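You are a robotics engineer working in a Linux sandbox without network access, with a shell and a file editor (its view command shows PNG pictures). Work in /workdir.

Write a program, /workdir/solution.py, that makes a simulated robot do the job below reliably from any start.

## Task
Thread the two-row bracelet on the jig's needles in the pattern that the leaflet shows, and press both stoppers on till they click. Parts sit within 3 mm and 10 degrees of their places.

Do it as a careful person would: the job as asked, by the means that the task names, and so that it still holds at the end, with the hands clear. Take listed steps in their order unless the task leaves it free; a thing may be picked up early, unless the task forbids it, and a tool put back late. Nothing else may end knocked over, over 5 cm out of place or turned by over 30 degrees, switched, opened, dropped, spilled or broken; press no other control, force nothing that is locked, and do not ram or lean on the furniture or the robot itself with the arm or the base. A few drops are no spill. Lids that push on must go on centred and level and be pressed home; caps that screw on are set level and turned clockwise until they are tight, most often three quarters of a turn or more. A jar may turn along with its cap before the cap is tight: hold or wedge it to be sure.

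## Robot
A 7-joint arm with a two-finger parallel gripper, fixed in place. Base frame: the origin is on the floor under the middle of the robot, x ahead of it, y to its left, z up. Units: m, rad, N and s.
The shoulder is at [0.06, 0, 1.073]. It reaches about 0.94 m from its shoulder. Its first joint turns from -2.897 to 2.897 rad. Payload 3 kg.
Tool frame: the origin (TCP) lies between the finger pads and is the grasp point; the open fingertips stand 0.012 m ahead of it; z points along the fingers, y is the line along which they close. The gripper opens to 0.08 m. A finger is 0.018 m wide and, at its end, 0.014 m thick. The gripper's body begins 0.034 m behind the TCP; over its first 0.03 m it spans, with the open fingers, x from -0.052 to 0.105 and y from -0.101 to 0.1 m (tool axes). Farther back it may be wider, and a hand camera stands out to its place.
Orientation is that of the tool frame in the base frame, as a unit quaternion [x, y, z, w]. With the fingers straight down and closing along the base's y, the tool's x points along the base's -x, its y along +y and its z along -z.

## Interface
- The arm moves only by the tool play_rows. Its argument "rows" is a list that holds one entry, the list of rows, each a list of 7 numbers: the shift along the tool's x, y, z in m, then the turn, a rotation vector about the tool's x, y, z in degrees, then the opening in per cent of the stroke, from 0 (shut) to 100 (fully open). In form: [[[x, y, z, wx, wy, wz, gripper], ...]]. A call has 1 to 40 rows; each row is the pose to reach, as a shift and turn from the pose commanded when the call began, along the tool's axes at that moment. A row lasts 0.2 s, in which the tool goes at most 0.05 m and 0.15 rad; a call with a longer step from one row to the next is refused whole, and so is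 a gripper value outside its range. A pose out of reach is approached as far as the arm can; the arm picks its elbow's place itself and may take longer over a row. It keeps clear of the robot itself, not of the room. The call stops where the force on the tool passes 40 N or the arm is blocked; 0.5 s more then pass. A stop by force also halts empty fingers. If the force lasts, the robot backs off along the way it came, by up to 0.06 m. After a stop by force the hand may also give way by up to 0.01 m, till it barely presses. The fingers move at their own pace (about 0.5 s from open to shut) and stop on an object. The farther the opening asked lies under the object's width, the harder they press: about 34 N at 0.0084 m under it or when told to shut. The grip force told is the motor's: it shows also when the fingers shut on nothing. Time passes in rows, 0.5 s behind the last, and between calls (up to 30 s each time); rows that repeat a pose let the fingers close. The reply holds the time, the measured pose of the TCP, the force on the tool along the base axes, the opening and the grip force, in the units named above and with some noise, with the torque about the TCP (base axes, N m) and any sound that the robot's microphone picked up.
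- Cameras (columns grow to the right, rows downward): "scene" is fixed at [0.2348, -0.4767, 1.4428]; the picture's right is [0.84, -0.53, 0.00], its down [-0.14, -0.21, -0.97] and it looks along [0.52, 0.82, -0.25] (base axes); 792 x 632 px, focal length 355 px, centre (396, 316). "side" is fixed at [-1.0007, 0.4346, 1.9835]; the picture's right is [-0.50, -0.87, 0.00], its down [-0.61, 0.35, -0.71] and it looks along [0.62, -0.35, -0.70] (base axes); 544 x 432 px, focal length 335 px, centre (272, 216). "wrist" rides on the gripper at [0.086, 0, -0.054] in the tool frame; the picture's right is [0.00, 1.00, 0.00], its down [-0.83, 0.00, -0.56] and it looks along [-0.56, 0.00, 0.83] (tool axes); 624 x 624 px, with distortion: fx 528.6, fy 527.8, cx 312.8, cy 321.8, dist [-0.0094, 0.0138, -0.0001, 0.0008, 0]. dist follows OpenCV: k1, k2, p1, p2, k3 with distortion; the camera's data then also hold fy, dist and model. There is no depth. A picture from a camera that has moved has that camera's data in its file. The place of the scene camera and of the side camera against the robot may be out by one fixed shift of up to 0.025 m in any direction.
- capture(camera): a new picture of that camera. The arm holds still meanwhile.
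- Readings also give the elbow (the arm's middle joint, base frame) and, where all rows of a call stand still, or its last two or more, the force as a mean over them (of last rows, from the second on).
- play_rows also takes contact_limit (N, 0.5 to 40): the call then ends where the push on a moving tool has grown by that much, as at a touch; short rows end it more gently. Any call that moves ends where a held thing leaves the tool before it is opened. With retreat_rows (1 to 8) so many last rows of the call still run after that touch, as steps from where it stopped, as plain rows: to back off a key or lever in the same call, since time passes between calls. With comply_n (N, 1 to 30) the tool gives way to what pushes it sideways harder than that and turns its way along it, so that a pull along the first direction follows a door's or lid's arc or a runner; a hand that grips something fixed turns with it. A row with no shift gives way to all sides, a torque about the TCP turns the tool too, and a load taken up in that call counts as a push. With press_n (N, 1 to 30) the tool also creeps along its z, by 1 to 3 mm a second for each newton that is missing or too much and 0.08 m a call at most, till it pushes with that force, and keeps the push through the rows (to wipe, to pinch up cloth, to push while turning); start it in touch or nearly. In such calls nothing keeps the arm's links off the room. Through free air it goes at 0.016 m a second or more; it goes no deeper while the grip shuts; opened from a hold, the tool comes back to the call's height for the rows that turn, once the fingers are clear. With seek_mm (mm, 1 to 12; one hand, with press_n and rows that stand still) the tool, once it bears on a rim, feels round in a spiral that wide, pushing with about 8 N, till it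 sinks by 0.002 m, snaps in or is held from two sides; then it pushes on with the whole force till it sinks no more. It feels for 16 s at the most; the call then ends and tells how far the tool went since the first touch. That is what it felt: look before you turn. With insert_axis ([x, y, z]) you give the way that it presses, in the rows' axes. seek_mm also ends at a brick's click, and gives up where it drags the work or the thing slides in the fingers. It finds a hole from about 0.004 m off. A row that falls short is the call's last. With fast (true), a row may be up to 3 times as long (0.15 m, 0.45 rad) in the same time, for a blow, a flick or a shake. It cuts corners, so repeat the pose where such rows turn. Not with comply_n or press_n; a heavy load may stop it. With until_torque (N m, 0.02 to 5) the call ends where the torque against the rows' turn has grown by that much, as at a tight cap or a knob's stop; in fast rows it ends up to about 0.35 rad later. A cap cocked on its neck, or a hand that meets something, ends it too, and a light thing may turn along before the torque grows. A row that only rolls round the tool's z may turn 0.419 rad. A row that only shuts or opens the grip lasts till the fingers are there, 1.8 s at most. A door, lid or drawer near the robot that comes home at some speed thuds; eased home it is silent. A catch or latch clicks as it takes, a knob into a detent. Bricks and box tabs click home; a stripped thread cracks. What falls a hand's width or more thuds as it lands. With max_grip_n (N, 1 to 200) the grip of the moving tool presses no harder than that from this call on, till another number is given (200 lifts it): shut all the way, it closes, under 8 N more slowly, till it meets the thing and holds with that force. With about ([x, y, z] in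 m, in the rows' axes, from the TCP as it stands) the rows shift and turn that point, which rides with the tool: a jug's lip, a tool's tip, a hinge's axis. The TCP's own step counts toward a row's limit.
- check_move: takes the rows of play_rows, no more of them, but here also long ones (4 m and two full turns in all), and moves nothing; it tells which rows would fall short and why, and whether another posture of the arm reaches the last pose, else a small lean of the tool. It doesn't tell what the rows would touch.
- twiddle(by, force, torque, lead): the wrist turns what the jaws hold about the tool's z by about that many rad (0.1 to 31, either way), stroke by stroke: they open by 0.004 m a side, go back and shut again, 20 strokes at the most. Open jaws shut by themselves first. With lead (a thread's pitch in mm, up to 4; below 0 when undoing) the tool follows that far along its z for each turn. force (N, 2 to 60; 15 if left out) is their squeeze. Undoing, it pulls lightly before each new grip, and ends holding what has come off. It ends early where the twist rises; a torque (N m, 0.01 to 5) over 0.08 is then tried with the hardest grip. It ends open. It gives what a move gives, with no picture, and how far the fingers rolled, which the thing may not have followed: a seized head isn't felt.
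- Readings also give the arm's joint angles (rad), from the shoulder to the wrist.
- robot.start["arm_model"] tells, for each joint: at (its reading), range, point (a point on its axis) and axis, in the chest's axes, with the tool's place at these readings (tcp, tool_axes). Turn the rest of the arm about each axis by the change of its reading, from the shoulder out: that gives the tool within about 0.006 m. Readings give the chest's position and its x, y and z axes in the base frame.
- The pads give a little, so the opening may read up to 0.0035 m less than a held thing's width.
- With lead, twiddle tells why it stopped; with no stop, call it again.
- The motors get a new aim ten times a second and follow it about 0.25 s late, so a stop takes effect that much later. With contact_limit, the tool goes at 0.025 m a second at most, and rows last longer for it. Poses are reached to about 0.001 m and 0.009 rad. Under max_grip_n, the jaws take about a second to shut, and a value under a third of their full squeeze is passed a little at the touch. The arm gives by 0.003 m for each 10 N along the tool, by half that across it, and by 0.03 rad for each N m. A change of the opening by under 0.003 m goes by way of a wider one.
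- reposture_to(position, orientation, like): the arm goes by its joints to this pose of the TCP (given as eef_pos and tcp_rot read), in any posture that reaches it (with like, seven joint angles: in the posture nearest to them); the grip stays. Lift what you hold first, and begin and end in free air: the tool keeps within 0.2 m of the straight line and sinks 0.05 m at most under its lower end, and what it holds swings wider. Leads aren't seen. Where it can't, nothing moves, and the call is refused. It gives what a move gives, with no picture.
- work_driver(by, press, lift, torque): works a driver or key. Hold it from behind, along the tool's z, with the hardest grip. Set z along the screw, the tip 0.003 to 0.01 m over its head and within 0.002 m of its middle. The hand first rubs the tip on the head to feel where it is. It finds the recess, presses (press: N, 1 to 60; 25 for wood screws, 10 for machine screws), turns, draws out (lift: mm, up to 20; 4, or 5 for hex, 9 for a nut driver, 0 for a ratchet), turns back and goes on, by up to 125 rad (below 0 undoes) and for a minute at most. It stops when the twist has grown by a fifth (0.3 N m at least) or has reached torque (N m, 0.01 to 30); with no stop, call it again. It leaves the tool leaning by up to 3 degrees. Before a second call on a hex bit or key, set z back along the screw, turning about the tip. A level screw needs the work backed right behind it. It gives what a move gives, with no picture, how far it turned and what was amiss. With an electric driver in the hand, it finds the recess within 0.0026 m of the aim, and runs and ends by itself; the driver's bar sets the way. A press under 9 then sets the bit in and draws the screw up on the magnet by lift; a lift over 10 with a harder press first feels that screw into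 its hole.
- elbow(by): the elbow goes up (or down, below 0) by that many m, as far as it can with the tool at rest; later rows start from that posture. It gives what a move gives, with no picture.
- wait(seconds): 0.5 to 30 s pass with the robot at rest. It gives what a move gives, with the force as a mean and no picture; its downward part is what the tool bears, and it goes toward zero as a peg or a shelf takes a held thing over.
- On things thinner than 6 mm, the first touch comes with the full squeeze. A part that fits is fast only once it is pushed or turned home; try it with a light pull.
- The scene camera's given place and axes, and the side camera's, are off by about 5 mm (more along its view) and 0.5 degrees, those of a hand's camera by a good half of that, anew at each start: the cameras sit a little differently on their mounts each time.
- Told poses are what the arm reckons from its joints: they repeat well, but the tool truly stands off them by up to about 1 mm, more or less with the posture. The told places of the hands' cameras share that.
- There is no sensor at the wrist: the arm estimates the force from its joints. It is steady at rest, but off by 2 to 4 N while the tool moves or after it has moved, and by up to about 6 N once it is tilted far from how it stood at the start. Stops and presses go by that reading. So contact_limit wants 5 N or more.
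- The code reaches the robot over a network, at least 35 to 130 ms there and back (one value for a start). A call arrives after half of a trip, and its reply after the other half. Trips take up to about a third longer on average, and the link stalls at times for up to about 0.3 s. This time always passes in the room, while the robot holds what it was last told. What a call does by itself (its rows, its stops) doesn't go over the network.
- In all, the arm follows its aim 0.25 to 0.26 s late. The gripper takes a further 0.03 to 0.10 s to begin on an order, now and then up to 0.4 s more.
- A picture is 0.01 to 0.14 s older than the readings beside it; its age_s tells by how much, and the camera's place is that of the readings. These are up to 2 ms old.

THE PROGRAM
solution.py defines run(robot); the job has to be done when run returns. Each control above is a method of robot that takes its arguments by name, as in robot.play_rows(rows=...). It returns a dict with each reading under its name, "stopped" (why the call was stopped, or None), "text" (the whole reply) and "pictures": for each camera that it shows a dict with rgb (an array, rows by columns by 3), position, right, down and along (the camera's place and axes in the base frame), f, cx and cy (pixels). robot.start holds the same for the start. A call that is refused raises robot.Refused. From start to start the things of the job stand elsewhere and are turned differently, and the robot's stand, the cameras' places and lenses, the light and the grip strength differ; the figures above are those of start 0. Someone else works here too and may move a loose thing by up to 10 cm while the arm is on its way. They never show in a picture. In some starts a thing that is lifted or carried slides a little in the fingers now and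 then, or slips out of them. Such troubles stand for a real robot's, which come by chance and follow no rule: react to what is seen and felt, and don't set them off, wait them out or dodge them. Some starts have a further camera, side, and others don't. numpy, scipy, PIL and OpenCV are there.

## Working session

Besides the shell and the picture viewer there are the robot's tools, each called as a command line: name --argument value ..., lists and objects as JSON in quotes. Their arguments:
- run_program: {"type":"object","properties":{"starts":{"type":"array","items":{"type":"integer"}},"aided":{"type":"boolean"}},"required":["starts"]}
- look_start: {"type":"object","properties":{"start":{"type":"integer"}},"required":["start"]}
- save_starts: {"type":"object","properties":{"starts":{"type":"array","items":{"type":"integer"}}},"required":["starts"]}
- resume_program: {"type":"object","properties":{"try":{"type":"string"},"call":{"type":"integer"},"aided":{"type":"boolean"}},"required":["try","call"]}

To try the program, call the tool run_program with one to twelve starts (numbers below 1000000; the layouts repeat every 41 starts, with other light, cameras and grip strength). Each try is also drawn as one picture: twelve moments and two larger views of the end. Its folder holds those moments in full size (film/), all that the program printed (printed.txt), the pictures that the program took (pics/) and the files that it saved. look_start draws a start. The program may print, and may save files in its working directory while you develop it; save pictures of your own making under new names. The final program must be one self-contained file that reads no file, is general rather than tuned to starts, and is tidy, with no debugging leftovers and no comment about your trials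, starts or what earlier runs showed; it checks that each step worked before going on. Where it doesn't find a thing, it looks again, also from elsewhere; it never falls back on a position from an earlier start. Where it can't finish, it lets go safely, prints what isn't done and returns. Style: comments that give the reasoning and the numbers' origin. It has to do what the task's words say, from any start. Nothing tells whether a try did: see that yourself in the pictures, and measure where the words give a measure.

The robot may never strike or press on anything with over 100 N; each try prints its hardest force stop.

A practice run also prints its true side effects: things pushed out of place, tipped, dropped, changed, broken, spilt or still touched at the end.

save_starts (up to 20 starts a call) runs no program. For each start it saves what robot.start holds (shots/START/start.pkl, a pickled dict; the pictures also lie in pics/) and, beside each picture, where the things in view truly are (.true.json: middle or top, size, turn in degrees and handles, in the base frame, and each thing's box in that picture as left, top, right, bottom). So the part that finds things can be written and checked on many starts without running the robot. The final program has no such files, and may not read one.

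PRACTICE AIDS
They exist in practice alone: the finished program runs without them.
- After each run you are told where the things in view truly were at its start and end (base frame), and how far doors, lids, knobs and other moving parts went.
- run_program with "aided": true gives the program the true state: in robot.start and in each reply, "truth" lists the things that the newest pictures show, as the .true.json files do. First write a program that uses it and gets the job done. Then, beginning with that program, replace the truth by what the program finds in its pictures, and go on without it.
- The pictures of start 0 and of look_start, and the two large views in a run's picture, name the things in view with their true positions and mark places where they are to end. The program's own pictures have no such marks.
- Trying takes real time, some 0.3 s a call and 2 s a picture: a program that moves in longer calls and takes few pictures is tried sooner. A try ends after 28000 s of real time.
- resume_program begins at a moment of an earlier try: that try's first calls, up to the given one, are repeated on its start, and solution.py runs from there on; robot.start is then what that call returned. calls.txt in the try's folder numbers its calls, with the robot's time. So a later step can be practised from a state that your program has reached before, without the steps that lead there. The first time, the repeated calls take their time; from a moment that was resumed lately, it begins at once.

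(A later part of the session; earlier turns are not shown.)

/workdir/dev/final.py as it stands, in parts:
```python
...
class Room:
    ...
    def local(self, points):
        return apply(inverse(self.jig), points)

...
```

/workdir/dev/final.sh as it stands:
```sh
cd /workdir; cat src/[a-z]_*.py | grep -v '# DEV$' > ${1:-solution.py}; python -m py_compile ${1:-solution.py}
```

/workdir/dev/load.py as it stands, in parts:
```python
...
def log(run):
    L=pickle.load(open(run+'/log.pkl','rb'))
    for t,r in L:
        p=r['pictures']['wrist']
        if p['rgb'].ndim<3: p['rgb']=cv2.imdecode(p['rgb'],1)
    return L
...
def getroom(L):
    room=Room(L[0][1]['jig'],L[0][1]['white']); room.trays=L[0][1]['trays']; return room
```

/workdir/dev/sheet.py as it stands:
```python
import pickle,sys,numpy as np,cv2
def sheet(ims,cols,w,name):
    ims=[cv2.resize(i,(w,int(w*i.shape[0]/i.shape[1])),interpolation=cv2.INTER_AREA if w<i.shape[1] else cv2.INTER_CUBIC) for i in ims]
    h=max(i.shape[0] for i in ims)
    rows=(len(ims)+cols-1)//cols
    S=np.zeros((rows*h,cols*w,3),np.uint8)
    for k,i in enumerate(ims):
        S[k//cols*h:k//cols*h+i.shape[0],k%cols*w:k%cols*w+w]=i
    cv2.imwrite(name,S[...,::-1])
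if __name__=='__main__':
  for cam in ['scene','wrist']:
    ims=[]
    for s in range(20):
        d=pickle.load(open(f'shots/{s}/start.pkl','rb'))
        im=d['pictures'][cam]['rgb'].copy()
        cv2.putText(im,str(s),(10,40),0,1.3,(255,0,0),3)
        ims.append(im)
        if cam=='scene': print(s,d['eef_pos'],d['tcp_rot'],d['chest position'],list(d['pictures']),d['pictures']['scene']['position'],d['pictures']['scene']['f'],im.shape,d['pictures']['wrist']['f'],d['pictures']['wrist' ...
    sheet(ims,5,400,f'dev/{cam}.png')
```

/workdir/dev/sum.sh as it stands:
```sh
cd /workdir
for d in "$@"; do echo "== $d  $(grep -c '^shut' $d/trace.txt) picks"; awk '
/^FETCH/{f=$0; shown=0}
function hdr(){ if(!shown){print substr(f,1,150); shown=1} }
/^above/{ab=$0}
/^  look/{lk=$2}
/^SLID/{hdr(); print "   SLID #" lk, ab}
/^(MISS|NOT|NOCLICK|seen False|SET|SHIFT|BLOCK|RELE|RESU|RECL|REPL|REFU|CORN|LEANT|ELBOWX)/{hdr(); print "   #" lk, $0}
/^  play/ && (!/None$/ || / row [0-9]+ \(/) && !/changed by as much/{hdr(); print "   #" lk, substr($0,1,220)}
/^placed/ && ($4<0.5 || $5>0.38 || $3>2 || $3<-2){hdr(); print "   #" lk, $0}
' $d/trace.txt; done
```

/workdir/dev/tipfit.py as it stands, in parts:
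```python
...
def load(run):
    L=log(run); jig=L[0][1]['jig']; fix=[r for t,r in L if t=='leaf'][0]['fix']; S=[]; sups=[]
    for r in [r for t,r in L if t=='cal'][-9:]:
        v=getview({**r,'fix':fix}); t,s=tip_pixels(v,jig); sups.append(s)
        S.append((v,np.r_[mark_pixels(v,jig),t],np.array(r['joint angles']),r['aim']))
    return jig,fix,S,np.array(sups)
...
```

run_program --starts '[164,165,166,168,169,170,173,174,175,176,178,179]' --aided true

```text
start 164: the program ran to its end; ended at 840 s after 558 calls; force stops 0; side effects: none; picture: runs/051_start164/film.png
truly, at the start (base frame, m): end bar middle [0.589, 0.428, 0.749], turned 36.0 degrees; spacer bar middle [0.436, 0.403, 0.744], turned -2.0 degrees; cream barrel bead middle [0.35, 0.439, 0.747], turned 113.0 degrees; orange barrel bead middle [0.3, 0.473, 0.747], turned 50.0 degrees; spacer bar middle [0.692, 0.423, 0.744], turned 126.0 degrees; teal barrel bead middle [0.237, 0.485, 0.747], turned 159.0 degrees; orange barrel bead middle [0.255, 0.442, 0.747], turned -72.0 degrees; spacer bar middle [0.609, 0.358, 0.748], turned 60.0 degrees; spacer bar middle [0.549, 0.149, 0.744], turned -131.0 degrees; teal barrel bead middle [0.368, 0.394, 0.747], turned 83.0 degrees; end bar middle [0.488, 0.238, 0.745], turned -87.0 degrees; bead stopper middle [0.592, 0.241, 0.751], turned -68.0 degrees; bead stopper middle [0.537, 0.426, 0.747], turned 38.0 degrees
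truly, at the end (base frame, m): end bar middle [0.406, 0.505, 0.896], turned -45.0 degrees; teal barrel bead middle [0.412, 0.499, 0.823], turned -13.0 degrees; cream barrel bead middle [0.398, 0.513, 0.8], turned -105.0 degrees; spacer bar middle [0.406, 0.506, 0.849], turned -45.0 degrees; cream barrel bead middle [0.413, 0.499, 0.777], turned -172.0 degrees; orange barrel bead middle [0.413, 0.499, 0.838], turned 26.0 degrees; spacer bar middle [0.405, 0.506, 0.811], turned 135.0 degrees; orange barrel bead middle [0.399, 0.513, 0.861], turned 2.0 degrees; teal barrel bead middle [0.399, 0.512, 0.777], turned 157.0 degrees; teal barrel bead middle [0.413, 0.499, 0.883], turned -72.0 degrees; orange barrel bead middle [0.398, 0.513, 0.823], turned -70.0 degrees; spacer bar middle [0.407, 0.506, 0.872], turned 135.0 degrees; orange barrel bead middle [0.413, 0.499, 0.8], turned 60.0 degrees; cream barrel bead middle [0.399, 0.513, 0.883], turned 13.0 degrees; spacer bar middle [0.406, 0.506, 0.789], turned -46.0 degrees; cream barrel bead middle [0.412, 0.499, 0.861], turned 102.0 degrees
The bracelet is threaded as the leaflet shows, and both stoppers have clicked.

start 165: the program ran to its end; ended at 705 s after 479 calls; force stops 0; side effects: none; picture: runs/051_start165/film.png
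truly, at the start (base frame, m): end bar middle [0.625, -0.138, 0.749], turned 135.0 degrees; teal barrel bead middle [0.676, 0.417, 0.747], turned 156.0 degrees; cream barrel bead middle [0.487, -0.018, 0.747], turned -112.0 degrees; spacer bar middle [0.566, -0.232, 0.748], turned 93.0 degrees; orange barrel bead middle [0.446, 0.1, 0.747], turned -177.0 degrees; spacer bar middle [0.405, 0.028, 0.744], turned -70.0 degrees; teal barrel bead middle [0.504, 0.095, 0.747], turned -45.0 degrees; orange barrel bead middle [0.445, 0.268, 0.747], turned -114.0 degrees; spacer bar middle [0.438, -0.1, 0.744], turned 115.0 degrees; orange barrel bead middle [0.432, 0.144, 0.747], turned -173.0 degrees; cream barrel bead middle [0.447, 0.207, 0.747], turned 70.0 degrees; spacer bar middle [0.441, -0.191, 0.744], turned 83.0 degrees; cream barrel bead middle [0.41, 0.341, 0.747], turned -166.0 degrees; end bar middle [0.64, -0.222, 0.749], turned -137.0 degrees; bead stopper middle [0.663, -0.292, 0.751], turned -33.0 degrees; bead stopper middle [0.417, -0.35, 0.747], turned -156.0 degrees
truly, at the end (base frame, m): end bar middle [0.574, 0.071, 0.765], turned 90.0 degrees; teal barrel bead middle [0.574, 0.08, 0.838], turned -153.0 degrees; cream barrel bead middle [0.573, 0.06, 0.777], turned -112.0 degrees; spacer bar middle [0.574, 0.071, 0.789], turned 90.0 degrees; cream barrel bead middle [0.575, 0.06, 0.861], turned -35.0 degrees; orange barrel bead middle [0.574, 0.081, 0.823], turned 157.0 degrees; spacer bar middle [0.574, 0.071, 0.849], turned -89.0 degrees; orange barrel bead middle [0.574, 0.081, 0.861], turned -60.0 degrees; teal barrel bead middle [0.574, 0.081, 0.777], turned -175.0 degrees; teal barrel bead middle [0.574, 0.061, 0.883], turned 45.0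 degrees; orange barrel bead middle [0.574, 0.061, 0.838], turned 156.0 degrees; spacer bar middle [0.574, 0.071, 0.872], turned 90.0 degrees; orange barrel bead middle [0.574, 0.061, 0.8], turned -172.0 degrees; cream barrel bead middle [0.575, 0.081, 0.883], turned 159.0 degrees; spacer bar middle [0.574, 0.071, 0.811], turned 89.0 degrees; cream barrel bead middle [0.574, 0.081, 0.8], turned -165.0 degrees
The bracelet is threaded as the leaflet shows, and both stoppers have clicked.

start 166: the program ran to its end; ended at 735 s after 495 calls; force stops 0; side effects: none; picture: runs/051_start166/film.png
truly, at the start (base frame, m): end bar middle [0.519, 0.338, 0.749], turned 5.0 degrees; teal barrel bead middle [0.257, 0.453, 0.747], turned -123.0 degrees; cream barrel bead middle [0.108, 0.473, 0.747], turned 88.0 degrees; spacer bar middle [0.301, 0.375, 0.744], turned 50.0 degrees; cream barrel bead middle [0.301, 0.643, 0.747], turned -51.0 degrees; orange barrel bead middle [-0.039, 0.641, 0.747], turned 176.0 degrees; spacer bar middle [0.312, 0.284, 0.744], turned -169.0 degrees; orange barrel bead middle [0.223, 0.541, 0.751], turned -96.0 degrees; teal barrel bead middle [0.023, 0.724, 0.747], turned -42.0 degrees; teal barrel bead middle [0.134, 0.834, 0.747], turned -147.0 degrees; orange barrel bead middle [0.023, 0.568, 0.747], turned 128.0 degrees; spacer bar middle [0.582, 0.311, 0.748], turned 117.0 degrees; orange barrel bead middle [0.217, 0.411, 0.747], turned -44.0 degrees; cream barrel bead middle [0.32, 0.581, 0.747], turned -87.0 degrees; spacer bar middle [0.662, 0.379, 0.744], turned 128.0 degrees; cream barrel bead middle [0.167, 0.716, 0.751], turned 55.0 degrees
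truly, at the end (base frame, m): end bar middle [0.356, 0.456, 0.896], turned -46.0 degrees; teal barrel bead middle [0.363, 0.449, 0.823], turned -95.0 degrees; cream barrel bead middle [0.362, 0.449, 0.777], turned 53.0 degrees; spacer bar middle [0.356, 0.456, 0.811], turned 137.0 degrees; cream barrel bead middle [0.348, 0.463, 0.8], turned 25.0 degrees; orange barrel bead middle [0.349, 0.463, 0.823], turned 176.0 degrees; spacer bar middle [0.356, 0.456, 0.789], turned 135.0 degrees; orange barrel bead middle [0.362, 0.449, 0.8], turned -96.0 degrees; teal barrel bead middle [0.348, 0.464, 0.777], turned -42.0 degrees; teal barrel bead middle [0.363, 0.449, 0.883], turned -102.0 degrees; orange barrel bead middle [0.363, 0.449, 0.838], turned 128.0 degrees; spacer bar middle [0.356, 0.456, 0.872], turned 134.0 degrees; orange barrel bead middle [0.348, 0.463, 0.861], turned -44.0 degrees; cream barrel bead middle [0.348, 0.463, 0.883], turned -87.0 degrees; spacer bar middle [0.356, 0.456, 0.849], turned 139.0 degrees; cream barrel bead middle [0.363, 0.449, 0.861], turned 145.0 degrees
The bracelet is threaded as the leaflet shows, and both stoppers have clicked.

start 168: the program ran to its end; ended at 767 s after 534 calls; force stops 0; side effects: none; picture: runs/051_start168/film.png
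truly, at the start (base frame, m): end bar middle [0.396, 0.324, 0.745], turned 85.0 degrees; teal barrel bead middle [0.175, 0.408, 0.747], turned 4.0 degrees; cream barrel bead middle [0.342, 0.475, 0.747], turned -30.0 degrees; spacer bar middle [0.519, 0.263, 0.748], turned 64.0 degrees; cream barrel bead middle [0.074, 0.523, 0.747], turned 78.0 degrees; orange barrel bead middle [0.281, 0.742, 0.747], turned -69.0 degrees; spacer bar middle [0.699, 0.314, 0.744], turned 98.0 degrees; orange barrel bead middle [0.009, 0.605, 0.747], turned -45.0 degrees; teal barrel bead middle [0.331, 0.315, 0.747], turned 133.0 degrees; orange barrel bead middle [0.356, 0.61, 0.747], turned -10.0 degrees; spacer bar middle [0.629, 0.339, 0.744], turned -141.0 degrees; orange barrel bead middle [0.208, 0.588, 0.751], turned 139.0 degrees; spacer bar middle [0.291, 0.373, 0.744], turned -139.0 degrees; cream barrel bead middle [0.224, 0.39, 0.747], turned -106.0 degrees; end bar middle [0.388, 0.25, 0.745], turned 9.0 degrees; bead stopper middle [0.664, 0.039, 0.747], turned -39.0 degrees
truly, at the end (base frame, m): end bar middle [0.407, 0.406, 0.896], turned 135.0 degrees; teal barrel bead middle [0.413, 0.398, 0.883], turned 35.0 degrees; cream barrel bead middle [0.399, 0.413, 0.883], turned -66.0 degrees; spacer bar middle [0.405, 0.406, 0.872], turned -45.0 degrees; cream barrel bead middle [0.398, 0.413, 0.8], turned 78.0 degrees; orange barrel bead middle [0.413, 0.399, 0.838], turned -39.0 degrees; spacer bar middle [0.406, 0.406, 0.789], turned 135.0 degrees; orange barrel bead middle [0.399, 0.413, 0.823], turned -45.0 degrees; teal barrel bead middle [0.399, 0.413, 0.777], turned -30.0 degrees; teal barrel bead middle [0.413, 0.399, 0.823], turned 173.0 degrees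; orange barrel bead middle [0.399, 0.413, 0.861], turned 51.0 degrees; spacer bar middle [0.406, 0.406, 0.849], turned -45.0 degrees; orange barrel bead middle [0.413, 0.399, 0.8], turned 139.0 degrees; cream barrel bead middle [0.413, 0.399, 0.777], turned 144.0 degrees; spacer bar middle [0.407, 0.406, 0.811], turned -45.0 degrees; cream barrel bead middle [0.414, 0.399, 0.861], turned -91.0 degrees
The bracelet is threaded as the leaflet shows, and both stoppers have clicked.

start 169: the program ran to its end; ended at 800 s after 518 calls; force stops 0; side effects: none; picture: runs/051_start169/film.png
truly, at the start (base frame, m): end bar middle [0.345, -0.043, 0.745], turned 118.0 degrees; teal barrel bead middle [0.599, 0.684, 0.747], turned -36.0 degrees; cream barrel bead middle [0.432, 0.327, 0.747], turned 147.0 degrees; spacer bar middle [0.389, 0.258, 0.744], turned -155.0 degrees; cream barrel bead middle [0.513, 0.354, 0.747], turned 77.0 degrees; orange barrel bead middle [0.346, 0.286, 0.747], turned -12.0 degrees; spacer bar middle [0.557, -0.148, 0.744], turned 4.0 degrees; orange barrel bead middle [0.655, 0.568, 0.747], turned 14.0 degrees; teal barrel bead middle [0.454, 0.369, 0.747], turned 111.0 degrees; teal barrel bead middle [0.343, 0.57, 0.747], turned -44.0 degrees; orange barrel bead middle [0.373, 0.364, 0.747], turned -140.0 degrees; spacer bar middle [0.339, 0.032, 0.744], turned -40.0 degrees; orange barrel bead middle [0.337, 0.474, 0.747], turned 66.0 degrees; cream barrel bead middle [0.359, 0.729, 0.747], turned 9.0 degrees; spacer bar middle [0.639, 0.053, 0.744], turned 144.0 degrees; cream barrel bead middle [0.64, 0.49, 0.747], turned 43.0 degrees
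truly, at the end (base frame, m): end bar middle [0.503, 0.283, 0.896], turned 91.0 degrees; teal barrel bead middle [0.503, 0.272, 0.883], turned 30.0 degrees; cream barrel bead middle [0.503, 0.273, 0.861], turned -109.0 degrees; spacer bar middle [0.504, 0.282, 0.789], turned -90.0 degrees; cream barrel bead middle [0.503, 0.293, 0.883], turned 58.0 degrees; orange barrel bead middle [0.503, 0.273, 0.8], turned -13.0 degrees; spacer bar middle [0.503, 0.283, 0.872], turned 90.0 degrees; orange barrel bead middle [0.503, 0.293, 0.861], turned -81.0 degrees; teal barrel bead middle [0.503, 0.294, 0.838], turned 115.0 degrees; teal barrel bead middle [0.503, 0.293, 0.777], turned -43.0 degrees; orange barrel bead middle [0.502, 0.293, 0.823], turned -140.0 degrees; spacer bar middle [0.503, 0.284, 0.849], turned 90.0 degrees; orange barrel bead middle [0.503, 0.272, 0.838], turned 67.0 degrees; cream barrel bead middle [0.503, 0.293, 0.8], turned 9.0 degrees; spacer bar middle [0.502, 0.283, 0.811], turned 90.0 degrees; cream barrel bead middle [0.504, 0.272, 0.777], turned 134.0 degrees
The bracelet is threaded as the leaflet shows, and both stoppers have clicked.

start 170: the program ran to its end; ended at 698 s after 479 calls; force stops 0; side effects: none; picture: runs/051_start170/film.png
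truly, at the start (base frame, m): end bar middle [0.634, 0.367, 0.745], turned -172.0 degrees; teal barrel bead middle [0.28, 0.694, 0.747], turned -106.0 degrees; cream barrel bead middle [0.178, 0.807, 0.747], turned -178.0 degrees; spacer bar middle [0.332, 0.28, 0.744], turned 34.0 degrees; cream barrel bead middle [0.151, 0.443, 0.747], turned -132.0 degrees; orange barrel bead middle [0.19, 0.449, 0.747], turned -25.0 degrees; spacer bar middle [0.295, 0.342, 0.744], turned -109.0 degrees; orange barrel bead middle [-0.06, 0.663, 0.747], turned -17.0 degrees; teal barrel bead middle [0.269, 0.442, 0.747], turned 47.0 degrees; teal barrel bead middle [0.22, 0.389, 0.747], turned -89.0 degrees; orange barrel bead middle [0.044, 0.765, 0.747], turned 170.0 degrees; spacer bar middle [0.559, 0.397, 0.744], turned -30.0 degrees; orange barrel bead middle [0.088, 0.645, 0.751], turned -96.0 degrees; cream barrel bead middle [0.25, 0.603, 0.751], turned -109.0 degrees; spacer bar middle [0.285, 0.4, 0.744], turned 164.0 degrees; cream barrel bead middle [0.216, 0.57, 0.751], turned -93.0 degrees
truly, at the end (base frame, m): end bar middle [0.355, 0.456, 0.896], turned 135.0 degrees; teal barrel bead middle [0.362, 0.449, 0.823], turned -140.0 degrees; cream barrel bead middle [0.349, 0.463, 0.883], turned -103.0 degrees; spacer bar middle [0.356, 0.457, 0.811], turned -46.0 degrees; cream barrel bead middle [0.349, 0.463, 0.8], turned -132.0 degrees; orange barrel bead middle [0.349, 0.463, 0.823], turned -23.0 degrees; spacer bar middle [0.356, 0.456, 0.789], turned -45.0 degrees; orange barrel bead middle [0.363, 0.448, 0.838], turned -19.0 degrees; teal barrel bead middle [0.362, 0.449, 0.883], turned 159.0 degrees; teal barrel bead middle [0.349, 0.463, 0.777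], turned -88.0 degrees; orange barrel bead middle [0.348, 0.463, 0.861], turned 170.0 degrees; spacer bar middle [0.355, 0.455, 0.872], turned -45.0 degrees; orange barrel bead middle [0.363, 0.449, 0.8], turned -97.0 degrees; cream barrel bead middle [0.362, 0.449, 0.861], turned -169.0 degrees; spacer bar middle [0.355, 0.456, 0.849], turned 135.0 degrees; cream barrel bead middle [0.363, 0.449, 0.777], turned -93.0 degrees
The bracelet is threaded as the leaflet shows, and both stoppers have clicked.

start 173: the program ran to its end; ended at 760 s after 490 calls; force stops 0; side effects: none; picture: runs/051_start173/film.png
truly, at the start (base frame, m): end bar middle [0.26, -0.403, 0.749], turned 17.0 degrees; teal barrel bead middle [0.857, -0.022, 0.747], turned -153.0 degrees; cream barrel bead middle [0.523, 0.037, 0.747], turned -90.0 degrees; spacer bar middle [0.237, -0.262, 0.744], turned 134.0 degrees; cream barrel bead middle [0.3, -0.187, 0.747], turned 128.0 degrees; orange barrel bead middle [0.77, 0.055, 0.751], turned -165.0 degrees; spacer bar middle [0.36, -0.576, 0.744], turned 55.0 degrees; orange barrel bead middle [0.781, -0.085, 0.747], turned -67.0 degrees; teal barrel bead middle [0.827, 0.073, 0.747], turned 101.0 degrees; teal barrel bead middle [0.664, 0.083, 0.751], turned 70.0 degrees; orange barrel bead middle [0.507, -0.073, 0.747], turned -162.0 degrees; spacer bar middle [0.428, -0.485, 0.744], turned -119.0 degrees; orange barrel bead middle [0.569, -0.164, 0.747], turned 14.0 degrees; cream barrel bead middle [0.361, -0.124, 0.747], turned 132.0 degrees; spacer bar middle [0.404, -0.105, 0.744], turned 92.0 degrees; cream barrel bead middle [0.731, 0.085, 0.751], turned -45.0 degrees
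truly, at the end (base frame, m): end bar middle [0.506, -0.205, 0.765], turned 45.0 degrees; teal barrel bead middle [0.499, -0.213, 0.884], turned -123.0 degrees; cream barrel bead middle [0.513, -0.199, 0.8], turned -91.0 degrees; spacer bar middle [0.506, -0.205, 0.812], turned -134.0 degrees; cream barrel bead middle [0.513, -0.2, 0.884], turned 154.0 degrees; orange barrel bead middle [0.498, -0.213, 0.8], turned -166.0 degrees; spacer bar middle [0.506, -0.206, 0.872], turned -134.0 degrees; orange barrel bead middle [0.513, -0.198, 0.823], turned -68.0 degrees; teal barrel bead middle [0.513, -0.199, 0.777], turned 115.0 degrees; teal barrel bead middle [0.513, -0.199, 0.838], turned 159.0 degrees; orange barrel bead middle [0.499, -0.213, 0.838], turned -161.0 degrees; spacer bar middle [0.506, -0.206, 0.849], turned -135.0 degrees; orange barrel bead middle [0.513, -0.199, 0.861], turned 14.0 degrees; cream barrel bead middle [0.498, -0.213, 0.861], turned 132.0 degrees; spacer bar middle [0.506, -0.206, 0.789], turned 45.0 degrees; cream barrel bead middle [0.498, -0.213, 0.777], turned -46.0 degrees
The bracelet is threaded as the leaflet shows, and both stoppers have clicked.

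start 174: the program ran to its end; ended at 744 s after 482 calls; force stops 1, the hardest at 40 N; side effects: none; picture: runs/051_start174/film.png
truly, at the start (base frame, m): end bar middle [0.577, -0.271, 0.749], turned 107.0 degrees; teal barrel bead middle [0.459, 0.055, 0.747], turned -150.0 degrees; cream barrel bead middle [0.457, 0.359, 0.751], turned -108.0 degrees; spacer bar middle [0.56, -0.213, 0.748], turned -28.0 degrees; cream barrel bead middle [0.583, 0.333, 0.751], turned -40.0 degrees; orange barrel bead middle [0.403, 0.415, 0.747], turned -104.0 degrees; spacer bar middle [0.518, -0.081, 0.744], turned -113.0 degrees; orange barrel bead middle [0.496, 0.175, 0.751], turned 42.0 degrees; teal barrel bead middle [0.507, 0.11, 0.747], turned -147.0 degrees; teal barrel bead middle [0.632, 0.449, 0.747], turned 114.0 degrees; orange barrel bead middle [0.557, 0.123, 0.747], turned 41.0 degrees; spacer bar middle [0.453, -0.051, 0.744], turned 39.0 degrees; orange barrel bead middle [0.638, 0.262, 0.747], turned -180.0 degrees; cream barrel bead middle [0.432, 0.46, 0.747], turned 87.0 degrees; spacer bar middle [0.386, 0.056, 0.744], turned -27.0 degrees; cream barrel bead middle [0.406, 0.155, 0.747], turned 154.0 degrees
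truly, at the end (base frame, m): end bar middle [0.539, 0.035, 0.765], turned 90.0 degrees; teal barrel bead middle [0.539, 0.046, 0.838], turned -55.0 degrees; cream barrel bead middle [0.539, 0.026, 0.861], turned -173.0 degrees; spacer bar middle [0.539, 0.035, 0.789], turned -90.0 degrees; cream barrel bead middle [0.539, 0.045, 0.883], turned 36.0 degrees; orange barrel bead middle [0.539, 0.026, 0.8], turned -168.0 degrees; spacer bar middle [0.538, 0.036, 0.872], turned -89.0 degrees; orange barrel bead middle [0.539, 0.025, 0.838], turned 42.0 degrees; teal barrel bead middle [0.539, 0.026, 0.883], turned -137.0 degrees; teal barrel bead middle [0.538, 0.046, 0.777], turned 158.0 degrees; orange barrel bead middle [0.539, 0.046, 0.861], turned 11.0 degrees; spacer bar middle [0.538, 0.036, 0.849], turned 90.0 degrees; orange barrel bead middle [0.539, 0.046, 0.823], turned -113.0 degrees; cream barrel bead middle [0.539, 0.025, 0.777], turned 88.0 degrees; spacer bar middle [0.538, 0.035, 0.811], turned -90.0 degrees; cream barrel bead middle [0.539, 0.045, 0.8], turned 173.0 degrees
The bracelet is threaded as the leaflet shows, and both stoppers have clicked.

start 175: the program ran to its end; ended at 772 s after 508 calls; force stops 0; side effects: none; picture: runs/051_start175/film.png
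truly, at the start (base frame, m): end bar middle [0.412, -0.128, 0.745], turned 2.0 degrees; teal barrel bead middle [0.484, 0.521, 0.751], turned 175.0 degrees; cream barrel bead middle [0.427, 0.339, 0.747], turned 16.0 degrees; spacer bar middle [0.596, -0.288, 0.744], turned -33.0 degrees; cream barrel bead middle [0.67, 0.373, 0.747], turned -18.0 degrees; orange barrel bead middle [0.429, 0.252, 0.747], turned 14.0 degrees; spacer bar middle [0.695, -0.057, 0.744], turned -118.0 degrees; orange barrel bead middle [0.445, 0.436, 0.747], turned 62.0 degrees; teal barrel bead middle [0.666, 0.57, 0.747], turned -129.0 degrees; teal barrel bead middle [0.482, 0.325, 0.751], turned 95.0 degrees; orange barrel bead middle [0.626, 0.324, 0.751], turned 104.0 degrees; spacer bar middle [0.638, -0.103, 0.748], turned 83.0 degrees; orange barrel bead middle [0.516, 0.094, 0.747], turned 0.0 degrees; cream barrel bead middle [0.453, 0.221, 0.747], turned 115.0 degrees; spacer bar middle [0.491, -0.123, 0.748], turned 68.0 degrees; cream barrel bead middle [0.718, 0.389, 0.747], turned 113.0 degrees
truly, at the end (base frame, m): end bar middle [0.574, 0.141, 0.896], turned 91.0 degrees; teal barrel bead middle [0.574, 0.131, 0.883], turned 175.0 degrees; cream barrel bead middle [0.574, 0.151, 0.8], turned 22.0 degrees; spacer bar middle [0.574, 0.142, 0.872], turned 89.0 degrees; cream barrel bead middle [0.574, 0.132, 0.861], turned 55.0 degrees; orange barrel bead middle [0.574, 0.151, 0.861], turned 7.0 degrees; spacer bar middle [0.574, 0.142, 0.789], turned -90.0 degrees; orange barrel bead middle [0.574, 0.131, 0.8], turned -21.0 degrees; teal barrel bead middle [0.573, 0.152, 0.838], turned -83.0 degrees; teal barrel bead middle [0.574, 0.132, 0.823], turned 5.0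 degrees; orange barrel bead middle [0.574, 0.151, 0.823], turned 15.0 degrees; spacer bar middle [0.573, 0.141, 0.849], turned 89.0 degrees; orange barrel bead middle [0.575, 0.131, 0.838], turned 69.0 degrees; cream barrel bead middle [0.574, 0.132, 0.777], turned 115.0 degrees; spacer bar middle [0.573, 0.141, 0.811], turned -90.0 degrees; cream barrel bead middle [0.574, 0.152, 0.883], turned -143.0 degrees
The bracelet is threaded as the leaflet shows, and both stoppers have clicked.

start 176: the program ran to its end; ended at 729 s after 488 calls; force stops 0; side effects: none; picture: runs/051_start176/film.png
truly, at the start (base frame, m): end bar middle [0.674, -0.27, 0.745], turned 81.0 degrees; teal barrel bead middle [0.569, 0.136, 0.747], turned 107.0 degrees; spacer bar middle [0.417, -0.067, 0.744], turned 5.0 degrees; cream barrel bead middle [0.673, 0.343, 0.747], turned -112.0 degrees; orange barrel bead middle [0.656, 0.246, 0.747], turned 172.0 degrees; spacer bar middle [0.443, 0.079, 0.744], turned 146.0 degrees; orange barrel bead middle [0.492, 0.112, 0.747], turned -114.0 degrees; teal barrel bead middle [0.548, 0.479, 0.747], turned -109.0 degrees; teal barrel bead middle [0.395, 0.273, 0.747], turned -107.0 degrees; orange barrel bead middle [0.698, 0.317, 0.747], turned -46.0 degrees; spacer bar middle [0.56, -0.255, 0.748], turned -52.0 degrees; orange barrel bead middle [0.415, 0.12, 0.747], turned -152.0 degrees; cream barrel bead middle [0.411, 0.175, 0.747], turned -106.0 degrees; spacer bar middle [0.459, -0.009, 0.744], turned 167.0 degrees; cream barrel bead middle [0.561, 0.212, 0.751], turned 158.0 degrees; teal barrel bead middle [0.381, 0.224, 0.747], turned -126.0 degrees
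truly, at the end (base frame, m): end bar middle [0.539, 0.035, 0.765], turned 90.0 degrees; teal barrel bead middle [0.539, 0.026, 0.883], turned 92.0 degrees; cream barrel bead middle [0.539, 0.046, 0.8], turned -39.0 degrees; spacer bar middle [0.539, 0.035, 0.811], turned 90.0 degrees; cream barrel bead middle [0.539, 0.025, 0.861], turned -108.0 degrees; orange barrel bead middle [0.539, 0.025, 0.838], turned -122.0 degrees; spacer bar middle [0.539, 0.035, 0.849], turned -91.0 degrees; orange barrel bead middle [0.539, 0.046, 0.861], turned -114.0 degrees; teal barrel bead middle [0.538, 0.025, 0.823], turned -95.0 degrees; teal barrel bead middle [0.539, 0.046, 0.838], turned -162.0 degrees; orange barrel bead middle [0.539, 0.045, 0.823], turned -46.0 degrees; spacer bar middle [0.539, 0.036, 0.789], turned -91.0 degrees; orange barrel bead middle [0.538, 0.026, 0.8], turned -153.0 degrees; cream barrel bead middle [0.539, 0.045, 0.883], turned -21.0 degrees; spacer bar middle [0.539, 0.036, 0.872], turned -90.0 degrees; cream barrel bead middle [0.538, 0.026, 0.777], turned 158.0 degrees
The bracelet is threaded as the leaflet shows, and both stoppers have clicked.

start 178: the program ran to its end; ended at 687 s after 480 calls; force stops 0; side effects: none; picture: runs/051_start178/film.png
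truly, at the start (base frame, m): end bar middle [0.667, -0.214, 0.749], turned -3.0 degrees; teal barrel bead middle [0.582, 0.137, 0.747], turned 83.0 degrees; cream barrel bead middle [0.556, 0.326, 0.751], turned -123.0 degrees; spacer bar middle [0.581, -0.341, 0.748], turned 68.0 degrees; cream barrel bead middle [0.468, 0.485, 0.747], turned -137.0 degrees; orange barrel bead middle [0.46, 0.441, 0.747], turned 64.0 degrees; spacer bar middle [0.636, -0.361, 0.748], turned 129.0 degrees; orange barrel bead middle [0.66, 0.443, 0.747], turned -160.0 degrees; teal barrel bead middle [0.58, 0.482, 0.747], turned 1.0 degrees; teal barrel bead middle [0.525, -0.055, 0.747], turned 139.0 degrees; orange barrel bead middle [0.515, 0.192, 0.751], turned 180.0 degrees; spacer bar middle [0.485, 0.114, 0.744], turned 9.0 degrees; orange barrel bead middle [0.643, 0.48, 0.747], turned -66.0 degrees; cream barrel bead middle [0.551, 0.218, 0.751], turned 75.0 degrees; spacer bar middle [0.671, -0.087, 0.744], turned 130.0 degrees; cream barrel bead middle [0.619, 0.183, 0.751], turned -173.0 degrees
truly, at the end (base frame, m): end bar middle [0.61, 0.036, 0.765], turned 91.0 degrees; teal barrel bead middle [0.609, 0.025, 0.883], turned 98.0 degrees; cream barrel bead middle [0.609, 0.045, 0.8], turned -122.0 degrees; spacer bar middle [0.609, 0.036, 0.789], turned 90.0 degrees; cream barrel bead middle [0.61, 0.026, 0.861], turned -137.0 degrees; orange barrel bead middle [0.609, 0.026, 0.8], turned 65.0 degrees; spacer bar middle [0.61, 0.036, 0.811], turned 90.0 degrees; orange barrel bead middle [0.609, 0.026, 0.838], turned -155.0 degrees; teal barrel bead middle [0.609, 0.044, 0.777], turned -4.0 degrees; teal barrel bead middle [0.609, 0.025, 0.823], turned 139.0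 degrees; orange barrel bead middle [0.609, 0.045, 0.861], turned -119.0 degrees; spacer bar middle [0.61, 0.035, 0.849], turned 90.0 degrees; orange barrel bead middle [0.609, 0.046, 0.823], turned -38.0 degrees; cream barrel bead middle [0.61, 0.025, 0.777], turned 75.0 degrees; spacer bar middle [0.61, 0.035, 0.872], turned 90.0 degrees; cream barrel bead middle [0.61, 0.046, 0.883], turned -172.0 degrees
The bracelet is threaded as the leaflet shows, and both stoppers have clicked.

start 179: the program ran to its end; ended at 774 s after 531 calls; force stops 0; side effects: none; picture: runs/051_start179/film.png
truly, at the start (base frame, m): end bar middle [0.362, -0.179, 0.745], turned 101.0 degrees; teal barrel bead middle [0.491, 0.011, 0.747], turned -176.0 degrees; cream barrel bead middle [0.529, 0.291, 0.751], turned 170.0 degrees; spacer bar middle [0.478, -0.248, 0.748], turned -14.0 degrees; cream barrel bead middle [0.538, 0.074, 0.751], turned 104.0 degrees; orange barrel bead middle [0.348, -0.101, 0.747], turned 84.0 degrees; spacer bar middle [0.549, -0.355, 0.748], turned 94.0 degrees; orange barrel bead middle [0.362, 0.188, 0.747], turned -125.0 degrees; teal barrel bead middle [0.342, 0.259, 0.747], turned 147.0 degrees; teal barrel bead middle [0.661, 0.187, 0.747], turned 119.0 degrees; orange barrel bead middle [0.361, 0.349, 0.747], turned -73.0 degrees; spacer bar middle [0.435, -0.07, 0.744], turned -98.0 degrees; orange barrel bead middle [0.334, -0.014, 0.747], turned -82.0 degrees; cream barrel bead middle [0.404, -0.038, 0.747], turned -35.0 degrees; spacer bar middle [0.653, -0.313, 0.744], turned -127.0 degrees; cream barrel bead middle [0.364, 0.288, 0.747], turned 38.0 degrees
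truly, at the end (base frame, m): end bar middle [0.504, -0.071, 0.765], turned 89.0 degrees; teal barrel bead middle [0.504, -0.081, 0.883], turned -16.0 degrees; spacer bar middle [0.504, -0.07, 0.849], turned -91.0 degrees; cream barrel bead middle [0.503, -0.06, 0.883], turned 104.0 degrees; orange barrel bead middle [0.503, -0.081, 0.838], turned 77.0 degrees; spacer bar middle [0.502, -0.071, 0.789], turned 90.0 degrees; orange barrel bead middle [0.503, -0.061, 0.823], turned -65.0 degrees; teal barrel bead middle [0.504, -0.061, 0.777], turned 149.0 degrees; teal barrel bead middle [0.503, -0.06, 0.838], turned 25.0 degrees; spacer bar middle [0.503, -0.07, 0.872], turned -90.0 degrees; orange barrel bead middle [0.503, -0.06, 0.861], turned -11.0 degrees; cream barrel bead middle [0.503, -0.06, 0.8], turned -70.0 degrees; spacer bar middle [0.503, -0.071, 0.811], turned -90.0 degrees; cream barrel bead middle [0.503, -0.081, 0.861], turned 103.0 degrees; teal barrel bead middle [0.503, -0.08, 0.823], turned -152.0 degrees; end bar middle [0.502, -0.071, 0.896], turned -90.0 degrees
The bracelet is threaded as the leaflet shows, and both stoppers have clicked.
```

```bash
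cd /workdir && sh dev/sum.sh runs/051_* | grep -v '^FETCH\|SLID' | cut -c1-170
```

```text
== runs/051_start164  20 picks
   #33 BLOCK gone [ 0.   -0.18 -0.5 ] 0.01
   #89 seen False [  37.05 -248.26    8.  ] 0.94 0.96 True
   #89 RESURVEY spacer
   #101 SHIFT cream [157.36 315.33   7.43] [-27.5  -47.63   0.  ]
   #103 seen False [133.99 274.84   7.43] 0.64 0.91 True
   #103 RESURVEY cream
   #120 SHIFT end [  73.55 -184.76    9.  ] [-47.63 -27.5    0.  ]
== runs/051_start165  20 picks
== runs/051_start166  20 picks
   #86 SHIFT spacer [  58.74 -262.77    8.  ] [-30.   0.   0.]
== runs/051_start168  20 picks
   #23 BLOCK gone [ 0.   -0.54  0.01] 0.0
   #98 RESURVEY teal
   #105 RESURVEY teal
== runs/051_start169  20 picks
   #90 SHIFT cream [10.41 71.56  7.43] [15.   25.98  0.  ]
   #97 SHIFT teal [ 97.37 401.01   7.43] [ -0. -90.   0.]
   #99 seen False [ 97.37 324.51   7.43] 0.92 0.91 True
   #99 RESURVEY teal
== runs/051_start170  20 picks
== runs/051_start173  20 picks
== runs/051_start174  20 picks
   #22 BLOCK gone [ 0.   -1.09 -1.04] 0.04
   #111   play 1 [538.2  44.8 919.1] [0.4 0.1 0.1] [0.9, -0.2, 1.0] 0.0186 700.9   stopped in row 1: the force on the tool passed its limit at 40 N (the readings are from
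== runs/051_start175  20 picks
   #42 BLOCK gone [-0.    0.15  0.45] 0.0
   #78 seen False [-144.08  111.1     7.43] 0.9 0.96 True
   #98 SHIFT teal [-87.25 379.79  11.42] [ 15.   -25.98   0.  ]
== runs/051_start176  20 picks
   #17 BLOCK gone [-0.   -0.11  0.14] 0.02
== runs/051_start178  20 picks
== runs/051_start179  21 picks
   #88   play 8 [504.6 -70.4 934.8] [ 22.9  -0.9 -24.9] [-1.9, -0.6, 1.4] 0.0 513.8   stopped in row 8: the held thing left the tool; the commanded pose is now the measur
   #88 RELEASED by itself spacer
   #89 placed spacer 3.4 0.17 0.85
   #90 placed spacer -4.7 0.11 0.8
   #91 placed spacer -0.1 0.01 0.85
   #91 NOT PLACED
   #99 seen False [-61.06  21.42   4.  ] 0.79 0.71 True
   #99 SHIFT spacer [-54.75  23.34   5.26] [-30.   0.   0.]
```

```bash
cd /workdir && cat > /tmp/t.py <<'EOF'
exec(open('dev/load.py').read())
for run,kind,idx in (('051_start164','cream',(101,102,103,104)),('051_start169','teal',(97,98,99,100)),('051_start168','teal',(98,99,105,112)),('049_start186','spacer',(85,86,87,88))):
    L=log('runs/'+run); room=getroom(L)
    for i in idx:
        T=L[i][1].get('truth') or []
        T=T if isinstance(T,list) else T.get('things',[])
        print(run,i,L[i][0],[(room.local(np.array(t['centre']))*1e3).round().tolist() for t in T if kind in t['name'] and t['centre'][2]<0.76])
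EOF
python /tmp/t.py; grep -n "new teal\|lost teal" runs/051_start168/trace.txt | tail -4; grep -B6 -A3 "passed its limit" runs/051_start174/trace.txt | cut -c1-200
```

```text
051_start164 101 spacer_front []
051_start164 102 cream_drag [[158.0, 314.0, 8.0]]
051_start164 103 cream_drag [[132.0, 267.0, 8.0]]
051_start164 104 sur []
051_start169 97 cream_front [[98.0, 400.0, 6.0]]
051_start169 98 teal_drag [[98.0, 400.0, 6.0]]
051_start169 99 teal_drag [[97.0, 311.0, 6.0]]
051_start169 100 sur [[97.0, 311.0, 6.0]]
051_start168 98 cream_front [[-166.0, 217.0, 7.0]]
051_start168 99 sur [[-166.0, 217.0, 7.0]]
051_start168 105 sur [[-166.0, 217.0, 7.0]]
051_start168 112 sur [[-166.0, 217.0, 7.0]]
049_start186 85 cream_front [[-21.0, -74.0, 4.0]]
049_start186 86 spacer_drag [[-21.0, -74.0, 4.0]]
049_start186 87 spacer_drag [[-64.0, -78.0, 4.0]]
049_start186 88 spacer_look [[-64.0, -78.0, 4.0]]
63:new teal [ 17.39 429.59   7.43] 0.9 0.88
65:new teal [123.24 392.11   7.43] 0.92 0.91
389:lost teal [-161.2   165.28    7.43]
489:new teal [-166.87  217.42    7.43] 0.87 0.89
  play 1 [538.2  44.8 919.3] [-0.3 -0.3 -0.9] [0.5, -0.1, 4.5] 0.0125 696.8   None
  play 1 [538.2  44.8 918.3] [-0.3 -0.4 -1.9] [-0.1, -0.1, 6.8] 0.0125 697.6   None
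  play 1 [538.2  44.8 917.3] [-0.3 -0.5 -2.8] [-0.7, -0.4, 8.8] 0.0125 698.5   None
  play 1 [538.2  44.8 916.3] [ 0.3  0.1 -2.8] [-3.6, -1.8, 12.1] 0.0125 699.3 snap  None
  play 1 [538.2  44.8 919.1] [ 0.4  0.1 -0.1] [1.8, 0.1, 2.6] 0.0125 700.1   None
CLICK
  play 1 [538.2  44.8 919.1] [0.4 0.1 0.1] [0.9, -0.2, 1.0] 0.0186 700.9   stopped in row 1: the force on the tool passed its limit at 40 N (the readings are from after the stop); the commanded pose i
  play 1 [538.1  44.4 955.2] [-0.2  0.2  0.2] [2.0, 0.2, -0.6] 0.0224 702.2   None
  play 15 [525.6  35.3 986.8] [ 0.4 -0.3  0.5] [2.1, 0.5, 0.2] 0.0798 706.3   None
  look 112 stopper_front [0.042, -0.213, 0.037, 2.639, -0.031, 0.454, 0.105]
```

```bash
cd /workdir && cp -r src dev/src051 && sh dev/final.sh && awk 'length>120' solution.py; wc -l solution.py; grep -n "truth\|trace\|LOG\|\.info\|open(\|pickle\|DEV" solution.py; sed -n '/^def wrist/,/^def reach_margin/p;/    def body_gap/,/^def find_trays/p' solution.py; python - <<'EOF'
import ast,builtins,re
src=open('solution.py').read(); t=ast.parse(src)
names={n.id for n in ast.walk(t) if isinstance(n,ast.Name) and isinstance(n.ctx,ast.Load)}|{n.attr for n in ast.walk(t) if isinstance(n,ast.Attribute) and isinstance(n.ctx,ast.Load)}
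stored={n.id for n in ast.walk(t) if isinstance(n,ast.Name) and isinstance(n.ctx,ast.Store)}|{n.name for n in ast.walk(t) if isinstance(n,(ast.FunctionDef,ast.ClassDef))}
args={a.arg for n in ast.walk(t) if isinstance(n,ast.arguments) for a in n.args+n.kwonlyargs+[x for x in (n.vararg,n.kwarg) if x]}
print('unused',sorted(stored-names))
loads={n.id for n in ast.walk(t) if isinstance(n,ast.Name) and isinstance(n.ctx,ast.Load)}
print('undefined',sorted(loads-stored-args-set(dir(builtins))))
print([l.strip() for l in src.splitlines() if re.search(r'\b(trial|tries|start \d|runs?\b|earlier|practice|seed)',l) and ('#' in l or '"""' in l)])
EOF
```

```text
1632 solution.py
def wrist(frames):
    """For tool poses, with the elbow up: the wrist's centre, the direction from it to the tool's axis, and by how many
    rad that direction may be out, as the arm may put its elbow 0.2 m to either side."""
    along = frames[:, :3, 2]
    joint = frames[:, :3, 3] - WRIST_BACK * along
    line = joint - SHOULDER
    span = np.linalg.norm(line, axis=1, keepdims=True)
    share = 0.42  # by the links' lengths, the elbow stands over about this share of the way to the wrist
    elbow = SHOULDER + share * line + np.sqrt(np.maximum(UPPER_ARM ** 2 - (share * span) ** 2, 0)) * UP
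    aside = joint - elbow
    aside -= (aside * along).sum(1, keepdims=True) * along
    sway = 0.2 / np.maximum(np.linalg.norm(aside, axis=1, keepdims=True), 0.1)
    # With forearm and tool nearly in line the direction is undefined, and the arm keeps it pointing outward.
    flat = line * [1, 1, 0]
    aside += 0.3 * flat * ((aside * flat).sum(1, keepdims=True) < 0.03 * span)
    aside -= (aside * along).sum(1, keepdims=True) * along
    aside /= np.linalg.norm(aside, axis=1, keepdims=True)
    return joint - WRIST_ASIDE * aside, aside, sway


def reach_margin(frames):
    def body_gap(self, frames, without=None, turning=False):
        """The least gap between the hand (without its fingers) and anything else, for each tool pose."""
        points, radii = self.obstacles(without)
        lowest = out_of(frames, box_corners(BODY).reshape(-1, 3))[..., 2].min(1) - self.table
        near = points[:, 2] + radii > self.table + lowest.min() - 0.02
        near &= np.linalg.norm(points[:, None, :2] - frames[:, :2, 3], axis=-1).min(1) < 0.25
        gap = np.minimum(self.hand_wall_gap(frames), lowest)
        if near.any():
            gap = np.minimum(gap, (box_gap(BODY, into(frames, points[near])) - radii[near]).min(1))
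        # The wrist's housing, a drum 0.11 m thick that stands out 0.13 m to the left and 0.06 m to the right, can come
        # down as far as the needle tips. It swings about the tool's axis as the arm shifts its elbow, and may swing
        # all the way while the hand is `turning`.
        centre, aside, sway = wrist(frames)
        sway = np.maximum(sway, 2.0 * turning)
        tips = apply(self.jig, TIPS + 4 * MM * UP)[:, None]  # with room for a stopper
        for swing in np.linspace(-sway, sway, 9):
            swung = np.cos(swing) * aside + np.sin(swing) * np.cross(frames[:, :3, 2], aside)
            offsets, axis = tips - centre - WRIST_ASIDE * (aside - swung), np.cross(swung, frames[:, :3, 2])
            over = np.array([abs((offsets * axis).sum(-1) - 0.035) - 0.095,
                             np.linalg.norm(np.cross(offsets, axis), axis=-1) - 0.055])
            gap = np.minimum(gap, np.linalg.norm(np.maximum(over, 0), axis=0).min(0))
        return gap


def find_trays(views, jig, white):
unused ['_', '__init__']
undefined ['Rotation', 'cached_property', 'cv2', 'least_squares', 'ndimage', 'np', 'reason']
["# Parts and their outlines. A part's z runs along its hole, a bar's x along its length.", '"""For each pose and outline point: how well the picture\'s edge runs along it (-1 to 1), and how strong it is."""']
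```

run_program --starts '[181,183]' --aided false

```text
start 181: the program ran to its end; ended at 737 s after 504 calls; force stops 0; side effects: none; picture: runs/052_start181/film.png
truly, at the start (base frame, m): end bar middle [0.569, -0.343, 0.749], turned 165.0 degrees; teal barrel bead middle [0.419, 0.116, 0.747], turned 32.0 degrees; cream barrel bead middle [0.738, 0.389, 0.747], turned 3.0 degrees; spacer bar middle [0.503, -0.149, 0.748], turned -98.0 degrees; cream barrel bead middle [0.564, 0.39, 0.751], turned -118.0 degrees; orange barrel bead middle [0.52, 0.024, 0.747], turned 172.0 degrees; spacer bar middle [0.493, 0.105, 0.744], turned 87.0 degrees; orange barrel bead middle [0.695, 0.507, 0.747], turned 54.0 degrees; teal barrel bead middle [0.694, 0.262, 0.747], turned 83.0 degrees; teal barrel bead middle [0.439, 0.147, 0.747], turned 46.0 degrees; orange barrel bead middle [0.445, 0.472, 0.747], turned -137.0 degrees; spacer bar middle [0.489, -0.098, 0.744], turned -98.0 degrees; orange barrel bead middle [0.704, 0.324, 0.747], turned 109.0 degrees; cream barrel bead middle [0.717, 0.452, 0.747], turned 143.0 degrees; spacer bar middle [0.422, -0.201, 0.744], turned -68.0 degrees; cream barrel bead middle [0.548, 0.23, 0.751], turned -19.0 degrees
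truly, at the end (base frame, m): end bar middle [0.574, 0.071, 0.896], turned 90.0 degrees; teal barrel bead middle [0.574, 0.08, 0.777], turned 32.0 degrees; cream barrel bead middle [0.574, 0.061, 0.861], turned 33.0 degrees; spacer bar middle [0.574, 0.071, 0.872], turned 92.0 degrees; cream barrel bead middle [0.574, 0.081, 0.8], turned -116.0 degrees; orange barrel bead middle [0.574, 0.061, 0.838], turned -113.0 degrees; spacer bar middle [0.574, 0.071, 0.811], turned 90.0 degrees; orange barrel bead middle [0.574, 0.081, 0.861], turned 99.0 degrees; teal barrel bead middle [0.573, 0.081, 0.838], turned 154.0 degrees; teal barrel bead middle [0.574, 0.061, 0.823], turned 47.0 degrees; orange barrel bead middle [0.575, 0.081, 0.823], turned -162.0 degrees; spacer bar middle [0.574, 0.071, 0.849], turned 89.0 degrees; orange barrel bead middle [0.574, 0.06, 0.8], turned 88.0 degrees; cream barrel bead middle [0.574, 0.08, 0.884], turned -171.0 degrees; spacer bar middle [0.574, 0.071, 0.789], turned -90.0 degrees; cream barrel bead middle [0.574, 0.061, 0.777], turned -20.0 degrees
The bracelet is threaded as the leaflet shows, and both stoppers have clicked.

start 183: the program ran to its end; ended at 749 s after 498 calls; force stops 0; side effects: none; picture: runs/052_start183/film.png
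truly, at the start (base frame, m): end bar middle [0.082, -0.653, 0.745], turned 155.0 degrees; teal barrel bead middle [0.466, -0.3, 0.747], turned 55.0 degrees; cream barrel bead middle [0.817, -0.239, 0.747], turned 176.0 degrees; spacer bar middle [0.26, -0.65, 0.748], turned -82.0 degrees; cream barrel bead middle [0.804, -0.286, 0.747], turned -87.0 degrees; orange barrel bead middle [0.401, -0.3, 0.747], turned -83.0 degrees; spacer bar middle [0.142, -0.685, 0.744], turned 156.0 degrees; orange barrel bead middle [0.691, -0.342, 0.747], turned -97.0 degrees; teal barrel bead middle [0.756, -0.307, 0.747], turned 106.0 degrees; teal barrel bead middle [0.316, -0.326, 0.747], turned 54.0 degrees; orange barrel bead middle [0.572, -0.061, 0.747], turned 11.0 degrees; spacer bar middle [0.393, -0.617, 0.744], turned 175.0 degrees; orange barrel bead middle [0.422, -0.237, 0.747], turned 103.0 degrees; cream barrel bead middle [0.547, -0.178, 0.751], turned 111.0 degrees; spacer bar middle [0.233, -0.702, 0.748], turned -95.0 degrees; cream barrel bead middle [0.734, -0.094, 0.747], turned 112.0 degrees
truly, at the end (base frame, m): end bar middle [0.455, -0.406, 0.765], turned -136.0 degrees; teal barrel bead middle [0.449, -0.413, 0.883], turned 44.0 degrees; cream barrel bead middle [0.463, -0.399, 0.8], turned -150.0 degrees; spacer bar middle [0.456, -0.406, 0.789], turned -136.0 degrees; cream barrel bead middle [0.463, -0.399, 0.883], turned -23.0 degrees; orange barrel bead middle [0.449, -0.413, 0.838], turned -113.0 degrees; spacer bar middle [0.455, -0.406, 0.849], turned 45.0 degrees; orange barrel bead middle [0.463, -0.399, 0.861], turned -24.0 degrees; teal barrel bead middle [0.463, -0.399, 0.838], turned 101.0 degrees; teal barrel bead middle [0.449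, -0.413, 0.823], turned 54.0 degrees; orange barrel bead middle [0.449, -0.413, 0.8], turned 12.0 degrees; spacer bar middle [0.456, -0.406, 0.811], turned -136.0 degrees; orange barrel bead middle [0.463, -0.398, 0.823], turned 103.0 degrees; cream barrel bead middle [0.448, -0.413, 0.861], turned -158.0 degrees; spacer bar middle [0.455, -0.406, 0.872], turned -136.0 degrees; cream barrel bead middle [0.449, -0.413, 0.777], turned 112.0 degrees
The bracelet is threaded as the leaflet shows, and both stoppers have clicked.
```

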